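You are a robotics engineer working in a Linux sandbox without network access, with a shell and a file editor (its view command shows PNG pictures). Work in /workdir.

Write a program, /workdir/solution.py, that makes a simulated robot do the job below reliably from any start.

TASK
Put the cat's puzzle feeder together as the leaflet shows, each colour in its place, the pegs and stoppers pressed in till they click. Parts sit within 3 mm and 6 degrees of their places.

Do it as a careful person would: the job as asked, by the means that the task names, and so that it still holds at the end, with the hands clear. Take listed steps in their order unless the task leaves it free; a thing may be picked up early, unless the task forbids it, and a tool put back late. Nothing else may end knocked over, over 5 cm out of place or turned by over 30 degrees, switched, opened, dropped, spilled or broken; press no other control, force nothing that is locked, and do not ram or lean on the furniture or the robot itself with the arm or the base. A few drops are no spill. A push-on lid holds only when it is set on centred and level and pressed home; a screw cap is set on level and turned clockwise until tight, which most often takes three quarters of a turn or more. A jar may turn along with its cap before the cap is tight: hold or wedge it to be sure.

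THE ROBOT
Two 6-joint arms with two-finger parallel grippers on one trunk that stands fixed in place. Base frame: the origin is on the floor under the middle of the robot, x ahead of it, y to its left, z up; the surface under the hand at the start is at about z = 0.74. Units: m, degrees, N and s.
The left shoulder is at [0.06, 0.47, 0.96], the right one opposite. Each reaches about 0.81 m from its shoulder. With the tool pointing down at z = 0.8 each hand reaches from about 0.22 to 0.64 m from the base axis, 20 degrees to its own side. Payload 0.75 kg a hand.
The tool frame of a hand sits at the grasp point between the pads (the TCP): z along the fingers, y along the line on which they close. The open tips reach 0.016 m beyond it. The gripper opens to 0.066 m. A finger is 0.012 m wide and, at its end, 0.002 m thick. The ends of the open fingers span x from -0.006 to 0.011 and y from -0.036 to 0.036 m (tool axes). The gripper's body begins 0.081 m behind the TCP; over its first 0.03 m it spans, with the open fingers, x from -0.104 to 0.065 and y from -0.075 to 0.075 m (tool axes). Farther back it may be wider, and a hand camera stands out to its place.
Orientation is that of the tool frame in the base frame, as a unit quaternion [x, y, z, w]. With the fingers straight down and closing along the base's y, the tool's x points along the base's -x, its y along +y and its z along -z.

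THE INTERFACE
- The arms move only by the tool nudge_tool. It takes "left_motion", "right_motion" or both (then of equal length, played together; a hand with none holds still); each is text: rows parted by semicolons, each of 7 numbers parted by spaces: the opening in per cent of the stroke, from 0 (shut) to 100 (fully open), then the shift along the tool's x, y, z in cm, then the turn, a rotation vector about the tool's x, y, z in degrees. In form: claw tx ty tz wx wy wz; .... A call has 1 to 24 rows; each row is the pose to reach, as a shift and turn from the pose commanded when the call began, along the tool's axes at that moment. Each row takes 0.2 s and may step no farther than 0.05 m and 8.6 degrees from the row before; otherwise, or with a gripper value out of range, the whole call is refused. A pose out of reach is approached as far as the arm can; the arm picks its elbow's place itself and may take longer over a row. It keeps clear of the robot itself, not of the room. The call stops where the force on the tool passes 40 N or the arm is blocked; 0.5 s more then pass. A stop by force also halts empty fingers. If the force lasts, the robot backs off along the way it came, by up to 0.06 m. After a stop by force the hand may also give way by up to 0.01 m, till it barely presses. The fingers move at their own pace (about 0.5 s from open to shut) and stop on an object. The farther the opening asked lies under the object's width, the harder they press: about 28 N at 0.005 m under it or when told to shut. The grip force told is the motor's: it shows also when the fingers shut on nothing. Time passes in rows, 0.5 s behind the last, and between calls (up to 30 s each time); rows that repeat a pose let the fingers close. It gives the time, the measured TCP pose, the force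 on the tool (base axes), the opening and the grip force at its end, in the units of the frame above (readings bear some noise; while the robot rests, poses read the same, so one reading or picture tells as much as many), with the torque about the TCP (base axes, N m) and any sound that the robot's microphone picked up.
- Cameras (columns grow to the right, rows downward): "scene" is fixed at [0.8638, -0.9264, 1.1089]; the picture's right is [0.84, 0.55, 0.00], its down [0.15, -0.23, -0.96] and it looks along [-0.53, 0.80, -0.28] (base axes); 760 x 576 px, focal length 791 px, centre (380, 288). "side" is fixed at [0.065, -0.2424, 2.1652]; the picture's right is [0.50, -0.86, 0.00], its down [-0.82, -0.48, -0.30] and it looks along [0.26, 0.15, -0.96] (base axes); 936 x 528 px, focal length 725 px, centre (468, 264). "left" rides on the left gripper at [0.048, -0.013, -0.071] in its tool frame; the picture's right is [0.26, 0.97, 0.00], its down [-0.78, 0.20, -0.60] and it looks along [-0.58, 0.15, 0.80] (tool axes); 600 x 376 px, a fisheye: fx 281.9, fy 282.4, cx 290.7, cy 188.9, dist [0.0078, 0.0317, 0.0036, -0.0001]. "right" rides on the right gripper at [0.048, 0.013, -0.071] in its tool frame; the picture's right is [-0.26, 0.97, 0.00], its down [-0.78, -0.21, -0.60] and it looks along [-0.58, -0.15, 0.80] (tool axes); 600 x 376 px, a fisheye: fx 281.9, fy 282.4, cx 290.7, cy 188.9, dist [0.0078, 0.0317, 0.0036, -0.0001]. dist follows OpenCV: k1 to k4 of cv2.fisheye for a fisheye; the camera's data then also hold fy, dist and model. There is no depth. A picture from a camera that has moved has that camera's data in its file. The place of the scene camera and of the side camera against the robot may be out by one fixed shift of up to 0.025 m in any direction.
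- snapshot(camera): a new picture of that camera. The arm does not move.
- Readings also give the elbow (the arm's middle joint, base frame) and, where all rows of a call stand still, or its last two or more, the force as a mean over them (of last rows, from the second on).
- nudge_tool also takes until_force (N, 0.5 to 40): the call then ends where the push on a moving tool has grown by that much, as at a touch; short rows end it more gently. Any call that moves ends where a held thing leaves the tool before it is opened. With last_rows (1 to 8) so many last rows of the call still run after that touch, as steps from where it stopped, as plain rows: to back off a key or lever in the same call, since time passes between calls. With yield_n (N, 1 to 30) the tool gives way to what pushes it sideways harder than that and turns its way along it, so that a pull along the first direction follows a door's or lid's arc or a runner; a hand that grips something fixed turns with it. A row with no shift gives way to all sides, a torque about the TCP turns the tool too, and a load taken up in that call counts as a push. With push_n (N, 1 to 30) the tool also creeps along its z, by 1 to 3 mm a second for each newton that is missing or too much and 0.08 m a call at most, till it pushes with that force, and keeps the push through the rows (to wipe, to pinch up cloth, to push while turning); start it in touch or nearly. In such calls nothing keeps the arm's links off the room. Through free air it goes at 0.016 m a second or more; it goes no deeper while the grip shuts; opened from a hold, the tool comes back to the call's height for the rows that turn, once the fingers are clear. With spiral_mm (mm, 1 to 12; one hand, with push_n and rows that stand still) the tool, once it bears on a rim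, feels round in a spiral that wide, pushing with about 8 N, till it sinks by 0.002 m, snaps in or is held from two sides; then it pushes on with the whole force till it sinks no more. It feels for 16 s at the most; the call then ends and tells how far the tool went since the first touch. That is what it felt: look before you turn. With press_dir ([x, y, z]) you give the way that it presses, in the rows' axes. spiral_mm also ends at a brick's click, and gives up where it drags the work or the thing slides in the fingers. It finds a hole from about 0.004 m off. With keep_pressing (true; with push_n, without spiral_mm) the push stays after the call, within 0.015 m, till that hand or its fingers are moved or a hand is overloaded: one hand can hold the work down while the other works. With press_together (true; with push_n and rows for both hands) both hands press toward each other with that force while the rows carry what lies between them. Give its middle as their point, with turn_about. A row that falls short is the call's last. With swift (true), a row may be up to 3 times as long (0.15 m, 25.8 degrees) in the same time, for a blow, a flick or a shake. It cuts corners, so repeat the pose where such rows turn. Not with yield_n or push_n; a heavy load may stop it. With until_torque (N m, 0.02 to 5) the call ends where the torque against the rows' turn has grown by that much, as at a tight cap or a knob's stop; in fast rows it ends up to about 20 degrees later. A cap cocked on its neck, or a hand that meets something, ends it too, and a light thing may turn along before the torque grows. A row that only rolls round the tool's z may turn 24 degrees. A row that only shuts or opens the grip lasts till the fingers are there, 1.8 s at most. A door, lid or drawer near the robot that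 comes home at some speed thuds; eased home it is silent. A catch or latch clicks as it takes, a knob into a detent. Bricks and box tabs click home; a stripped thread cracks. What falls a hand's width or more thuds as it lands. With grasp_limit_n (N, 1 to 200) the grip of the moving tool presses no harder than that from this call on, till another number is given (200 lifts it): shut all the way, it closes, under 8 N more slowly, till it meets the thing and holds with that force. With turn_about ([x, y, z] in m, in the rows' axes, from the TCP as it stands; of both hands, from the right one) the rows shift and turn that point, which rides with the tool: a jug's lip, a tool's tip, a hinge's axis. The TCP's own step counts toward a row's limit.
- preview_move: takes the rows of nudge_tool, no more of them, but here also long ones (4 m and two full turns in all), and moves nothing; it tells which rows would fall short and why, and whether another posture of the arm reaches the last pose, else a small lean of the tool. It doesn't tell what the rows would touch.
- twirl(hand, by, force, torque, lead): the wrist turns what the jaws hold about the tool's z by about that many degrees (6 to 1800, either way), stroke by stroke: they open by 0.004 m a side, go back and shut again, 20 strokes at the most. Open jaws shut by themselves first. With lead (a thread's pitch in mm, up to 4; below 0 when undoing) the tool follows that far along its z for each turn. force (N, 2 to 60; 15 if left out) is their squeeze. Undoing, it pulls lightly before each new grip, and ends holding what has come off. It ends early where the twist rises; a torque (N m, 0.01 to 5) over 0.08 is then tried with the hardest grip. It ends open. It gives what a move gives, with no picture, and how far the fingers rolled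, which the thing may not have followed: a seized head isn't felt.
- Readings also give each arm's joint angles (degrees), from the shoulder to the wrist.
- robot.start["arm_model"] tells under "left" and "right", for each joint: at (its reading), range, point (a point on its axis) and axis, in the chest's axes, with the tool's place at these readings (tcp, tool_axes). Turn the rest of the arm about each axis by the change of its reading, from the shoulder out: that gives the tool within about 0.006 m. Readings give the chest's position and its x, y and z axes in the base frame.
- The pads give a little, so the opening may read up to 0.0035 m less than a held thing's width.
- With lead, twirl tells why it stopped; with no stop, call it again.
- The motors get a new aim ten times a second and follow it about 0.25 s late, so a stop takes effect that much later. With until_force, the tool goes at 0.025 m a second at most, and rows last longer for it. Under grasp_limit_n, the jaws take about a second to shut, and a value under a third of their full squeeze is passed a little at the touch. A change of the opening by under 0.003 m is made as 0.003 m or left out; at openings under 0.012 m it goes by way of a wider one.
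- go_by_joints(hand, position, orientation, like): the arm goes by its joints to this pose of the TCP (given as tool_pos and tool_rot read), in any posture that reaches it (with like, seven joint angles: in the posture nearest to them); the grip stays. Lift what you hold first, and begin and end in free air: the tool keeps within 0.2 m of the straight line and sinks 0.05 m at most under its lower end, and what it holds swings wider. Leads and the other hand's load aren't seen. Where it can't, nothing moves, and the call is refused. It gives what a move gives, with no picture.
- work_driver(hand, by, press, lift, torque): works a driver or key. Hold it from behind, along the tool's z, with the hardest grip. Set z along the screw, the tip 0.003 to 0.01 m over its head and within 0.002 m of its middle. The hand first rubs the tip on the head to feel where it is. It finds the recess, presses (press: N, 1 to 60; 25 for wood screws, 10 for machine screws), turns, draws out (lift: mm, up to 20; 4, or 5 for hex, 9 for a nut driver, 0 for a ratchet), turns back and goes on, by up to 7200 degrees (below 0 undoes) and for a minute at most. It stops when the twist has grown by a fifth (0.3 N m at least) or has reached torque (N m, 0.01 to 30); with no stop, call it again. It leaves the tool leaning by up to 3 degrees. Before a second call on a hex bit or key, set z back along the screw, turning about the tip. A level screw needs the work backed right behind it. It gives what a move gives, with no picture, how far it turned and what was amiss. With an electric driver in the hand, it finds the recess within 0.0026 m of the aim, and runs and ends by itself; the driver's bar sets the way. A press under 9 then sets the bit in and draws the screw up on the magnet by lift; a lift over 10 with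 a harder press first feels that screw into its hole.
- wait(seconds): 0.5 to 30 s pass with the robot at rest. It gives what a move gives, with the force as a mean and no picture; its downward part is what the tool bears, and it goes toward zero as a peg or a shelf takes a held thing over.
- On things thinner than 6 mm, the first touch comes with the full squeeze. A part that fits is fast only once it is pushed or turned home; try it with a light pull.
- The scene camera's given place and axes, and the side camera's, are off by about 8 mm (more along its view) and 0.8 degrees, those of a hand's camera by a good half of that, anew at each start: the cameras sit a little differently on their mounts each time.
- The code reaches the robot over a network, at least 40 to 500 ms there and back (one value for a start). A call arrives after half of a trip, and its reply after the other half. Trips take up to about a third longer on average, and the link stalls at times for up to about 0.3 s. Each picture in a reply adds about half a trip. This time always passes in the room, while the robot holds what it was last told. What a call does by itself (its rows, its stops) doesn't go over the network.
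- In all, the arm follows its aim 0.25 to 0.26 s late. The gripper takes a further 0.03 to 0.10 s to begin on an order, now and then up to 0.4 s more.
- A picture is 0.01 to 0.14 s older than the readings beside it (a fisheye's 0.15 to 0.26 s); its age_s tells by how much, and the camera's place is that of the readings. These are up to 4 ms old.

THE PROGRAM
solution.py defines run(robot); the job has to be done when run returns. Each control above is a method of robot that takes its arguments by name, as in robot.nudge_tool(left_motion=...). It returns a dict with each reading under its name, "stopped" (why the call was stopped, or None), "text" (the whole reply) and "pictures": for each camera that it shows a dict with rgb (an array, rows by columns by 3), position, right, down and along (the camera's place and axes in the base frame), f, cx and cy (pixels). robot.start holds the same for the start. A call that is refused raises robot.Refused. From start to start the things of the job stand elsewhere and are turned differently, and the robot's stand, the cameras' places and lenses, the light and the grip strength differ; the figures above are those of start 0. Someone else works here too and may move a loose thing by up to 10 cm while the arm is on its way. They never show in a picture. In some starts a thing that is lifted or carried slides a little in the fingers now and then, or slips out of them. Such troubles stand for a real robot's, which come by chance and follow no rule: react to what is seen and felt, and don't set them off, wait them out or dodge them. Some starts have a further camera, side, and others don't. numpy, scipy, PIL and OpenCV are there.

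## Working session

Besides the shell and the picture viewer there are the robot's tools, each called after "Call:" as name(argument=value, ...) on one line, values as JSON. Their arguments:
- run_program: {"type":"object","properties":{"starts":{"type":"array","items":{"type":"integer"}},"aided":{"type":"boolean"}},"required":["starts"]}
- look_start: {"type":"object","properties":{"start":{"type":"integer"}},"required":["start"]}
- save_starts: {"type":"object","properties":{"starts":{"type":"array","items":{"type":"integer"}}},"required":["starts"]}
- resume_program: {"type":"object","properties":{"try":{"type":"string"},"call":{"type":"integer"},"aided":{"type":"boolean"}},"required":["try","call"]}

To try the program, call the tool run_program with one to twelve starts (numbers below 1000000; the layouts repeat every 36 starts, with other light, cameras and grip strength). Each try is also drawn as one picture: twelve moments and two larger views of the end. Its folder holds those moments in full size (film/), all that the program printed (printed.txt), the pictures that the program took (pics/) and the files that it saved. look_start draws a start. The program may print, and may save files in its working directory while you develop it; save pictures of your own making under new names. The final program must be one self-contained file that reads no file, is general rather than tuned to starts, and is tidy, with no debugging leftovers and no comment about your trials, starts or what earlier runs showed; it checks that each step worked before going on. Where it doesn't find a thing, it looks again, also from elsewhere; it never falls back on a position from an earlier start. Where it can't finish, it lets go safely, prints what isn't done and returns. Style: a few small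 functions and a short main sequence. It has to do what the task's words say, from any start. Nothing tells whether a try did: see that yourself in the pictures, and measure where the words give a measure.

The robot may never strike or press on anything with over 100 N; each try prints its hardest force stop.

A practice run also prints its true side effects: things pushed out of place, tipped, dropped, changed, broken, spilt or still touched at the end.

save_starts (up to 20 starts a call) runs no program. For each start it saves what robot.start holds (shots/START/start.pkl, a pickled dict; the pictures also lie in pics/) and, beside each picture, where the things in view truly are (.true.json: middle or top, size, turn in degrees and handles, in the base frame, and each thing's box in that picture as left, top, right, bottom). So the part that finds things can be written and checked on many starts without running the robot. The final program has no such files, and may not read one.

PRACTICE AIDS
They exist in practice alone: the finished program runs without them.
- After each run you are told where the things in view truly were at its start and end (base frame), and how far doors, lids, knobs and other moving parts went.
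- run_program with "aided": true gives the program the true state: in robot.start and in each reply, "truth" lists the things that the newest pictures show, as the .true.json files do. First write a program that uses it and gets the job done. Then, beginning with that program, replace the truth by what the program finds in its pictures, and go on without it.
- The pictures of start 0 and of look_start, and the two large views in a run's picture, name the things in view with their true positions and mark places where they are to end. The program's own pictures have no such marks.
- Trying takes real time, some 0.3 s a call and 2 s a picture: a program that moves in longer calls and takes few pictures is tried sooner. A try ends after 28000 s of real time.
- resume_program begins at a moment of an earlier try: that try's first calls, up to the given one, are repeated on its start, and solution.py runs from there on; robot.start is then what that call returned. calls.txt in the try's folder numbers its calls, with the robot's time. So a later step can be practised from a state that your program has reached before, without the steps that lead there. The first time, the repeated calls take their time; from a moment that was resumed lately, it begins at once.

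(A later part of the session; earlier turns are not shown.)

View /workdir/pics/a.png

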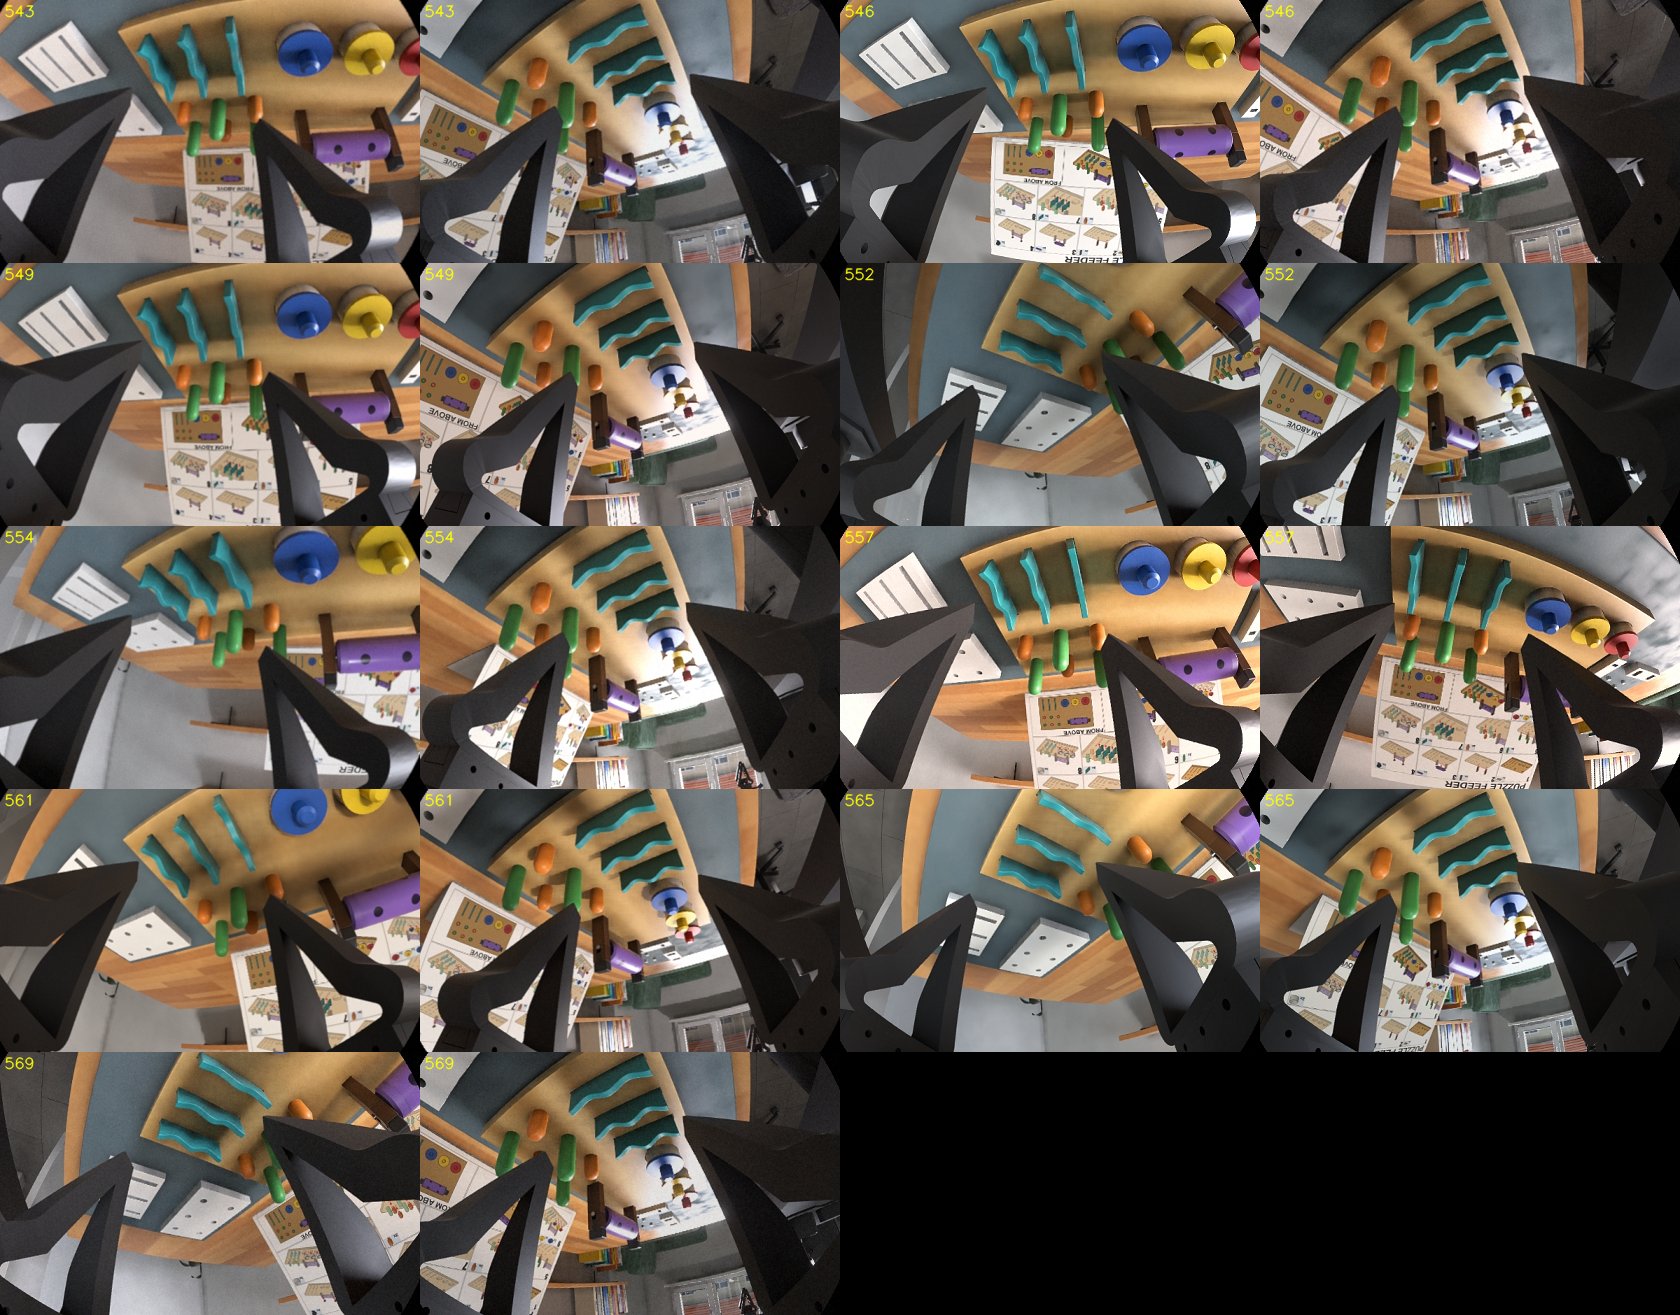

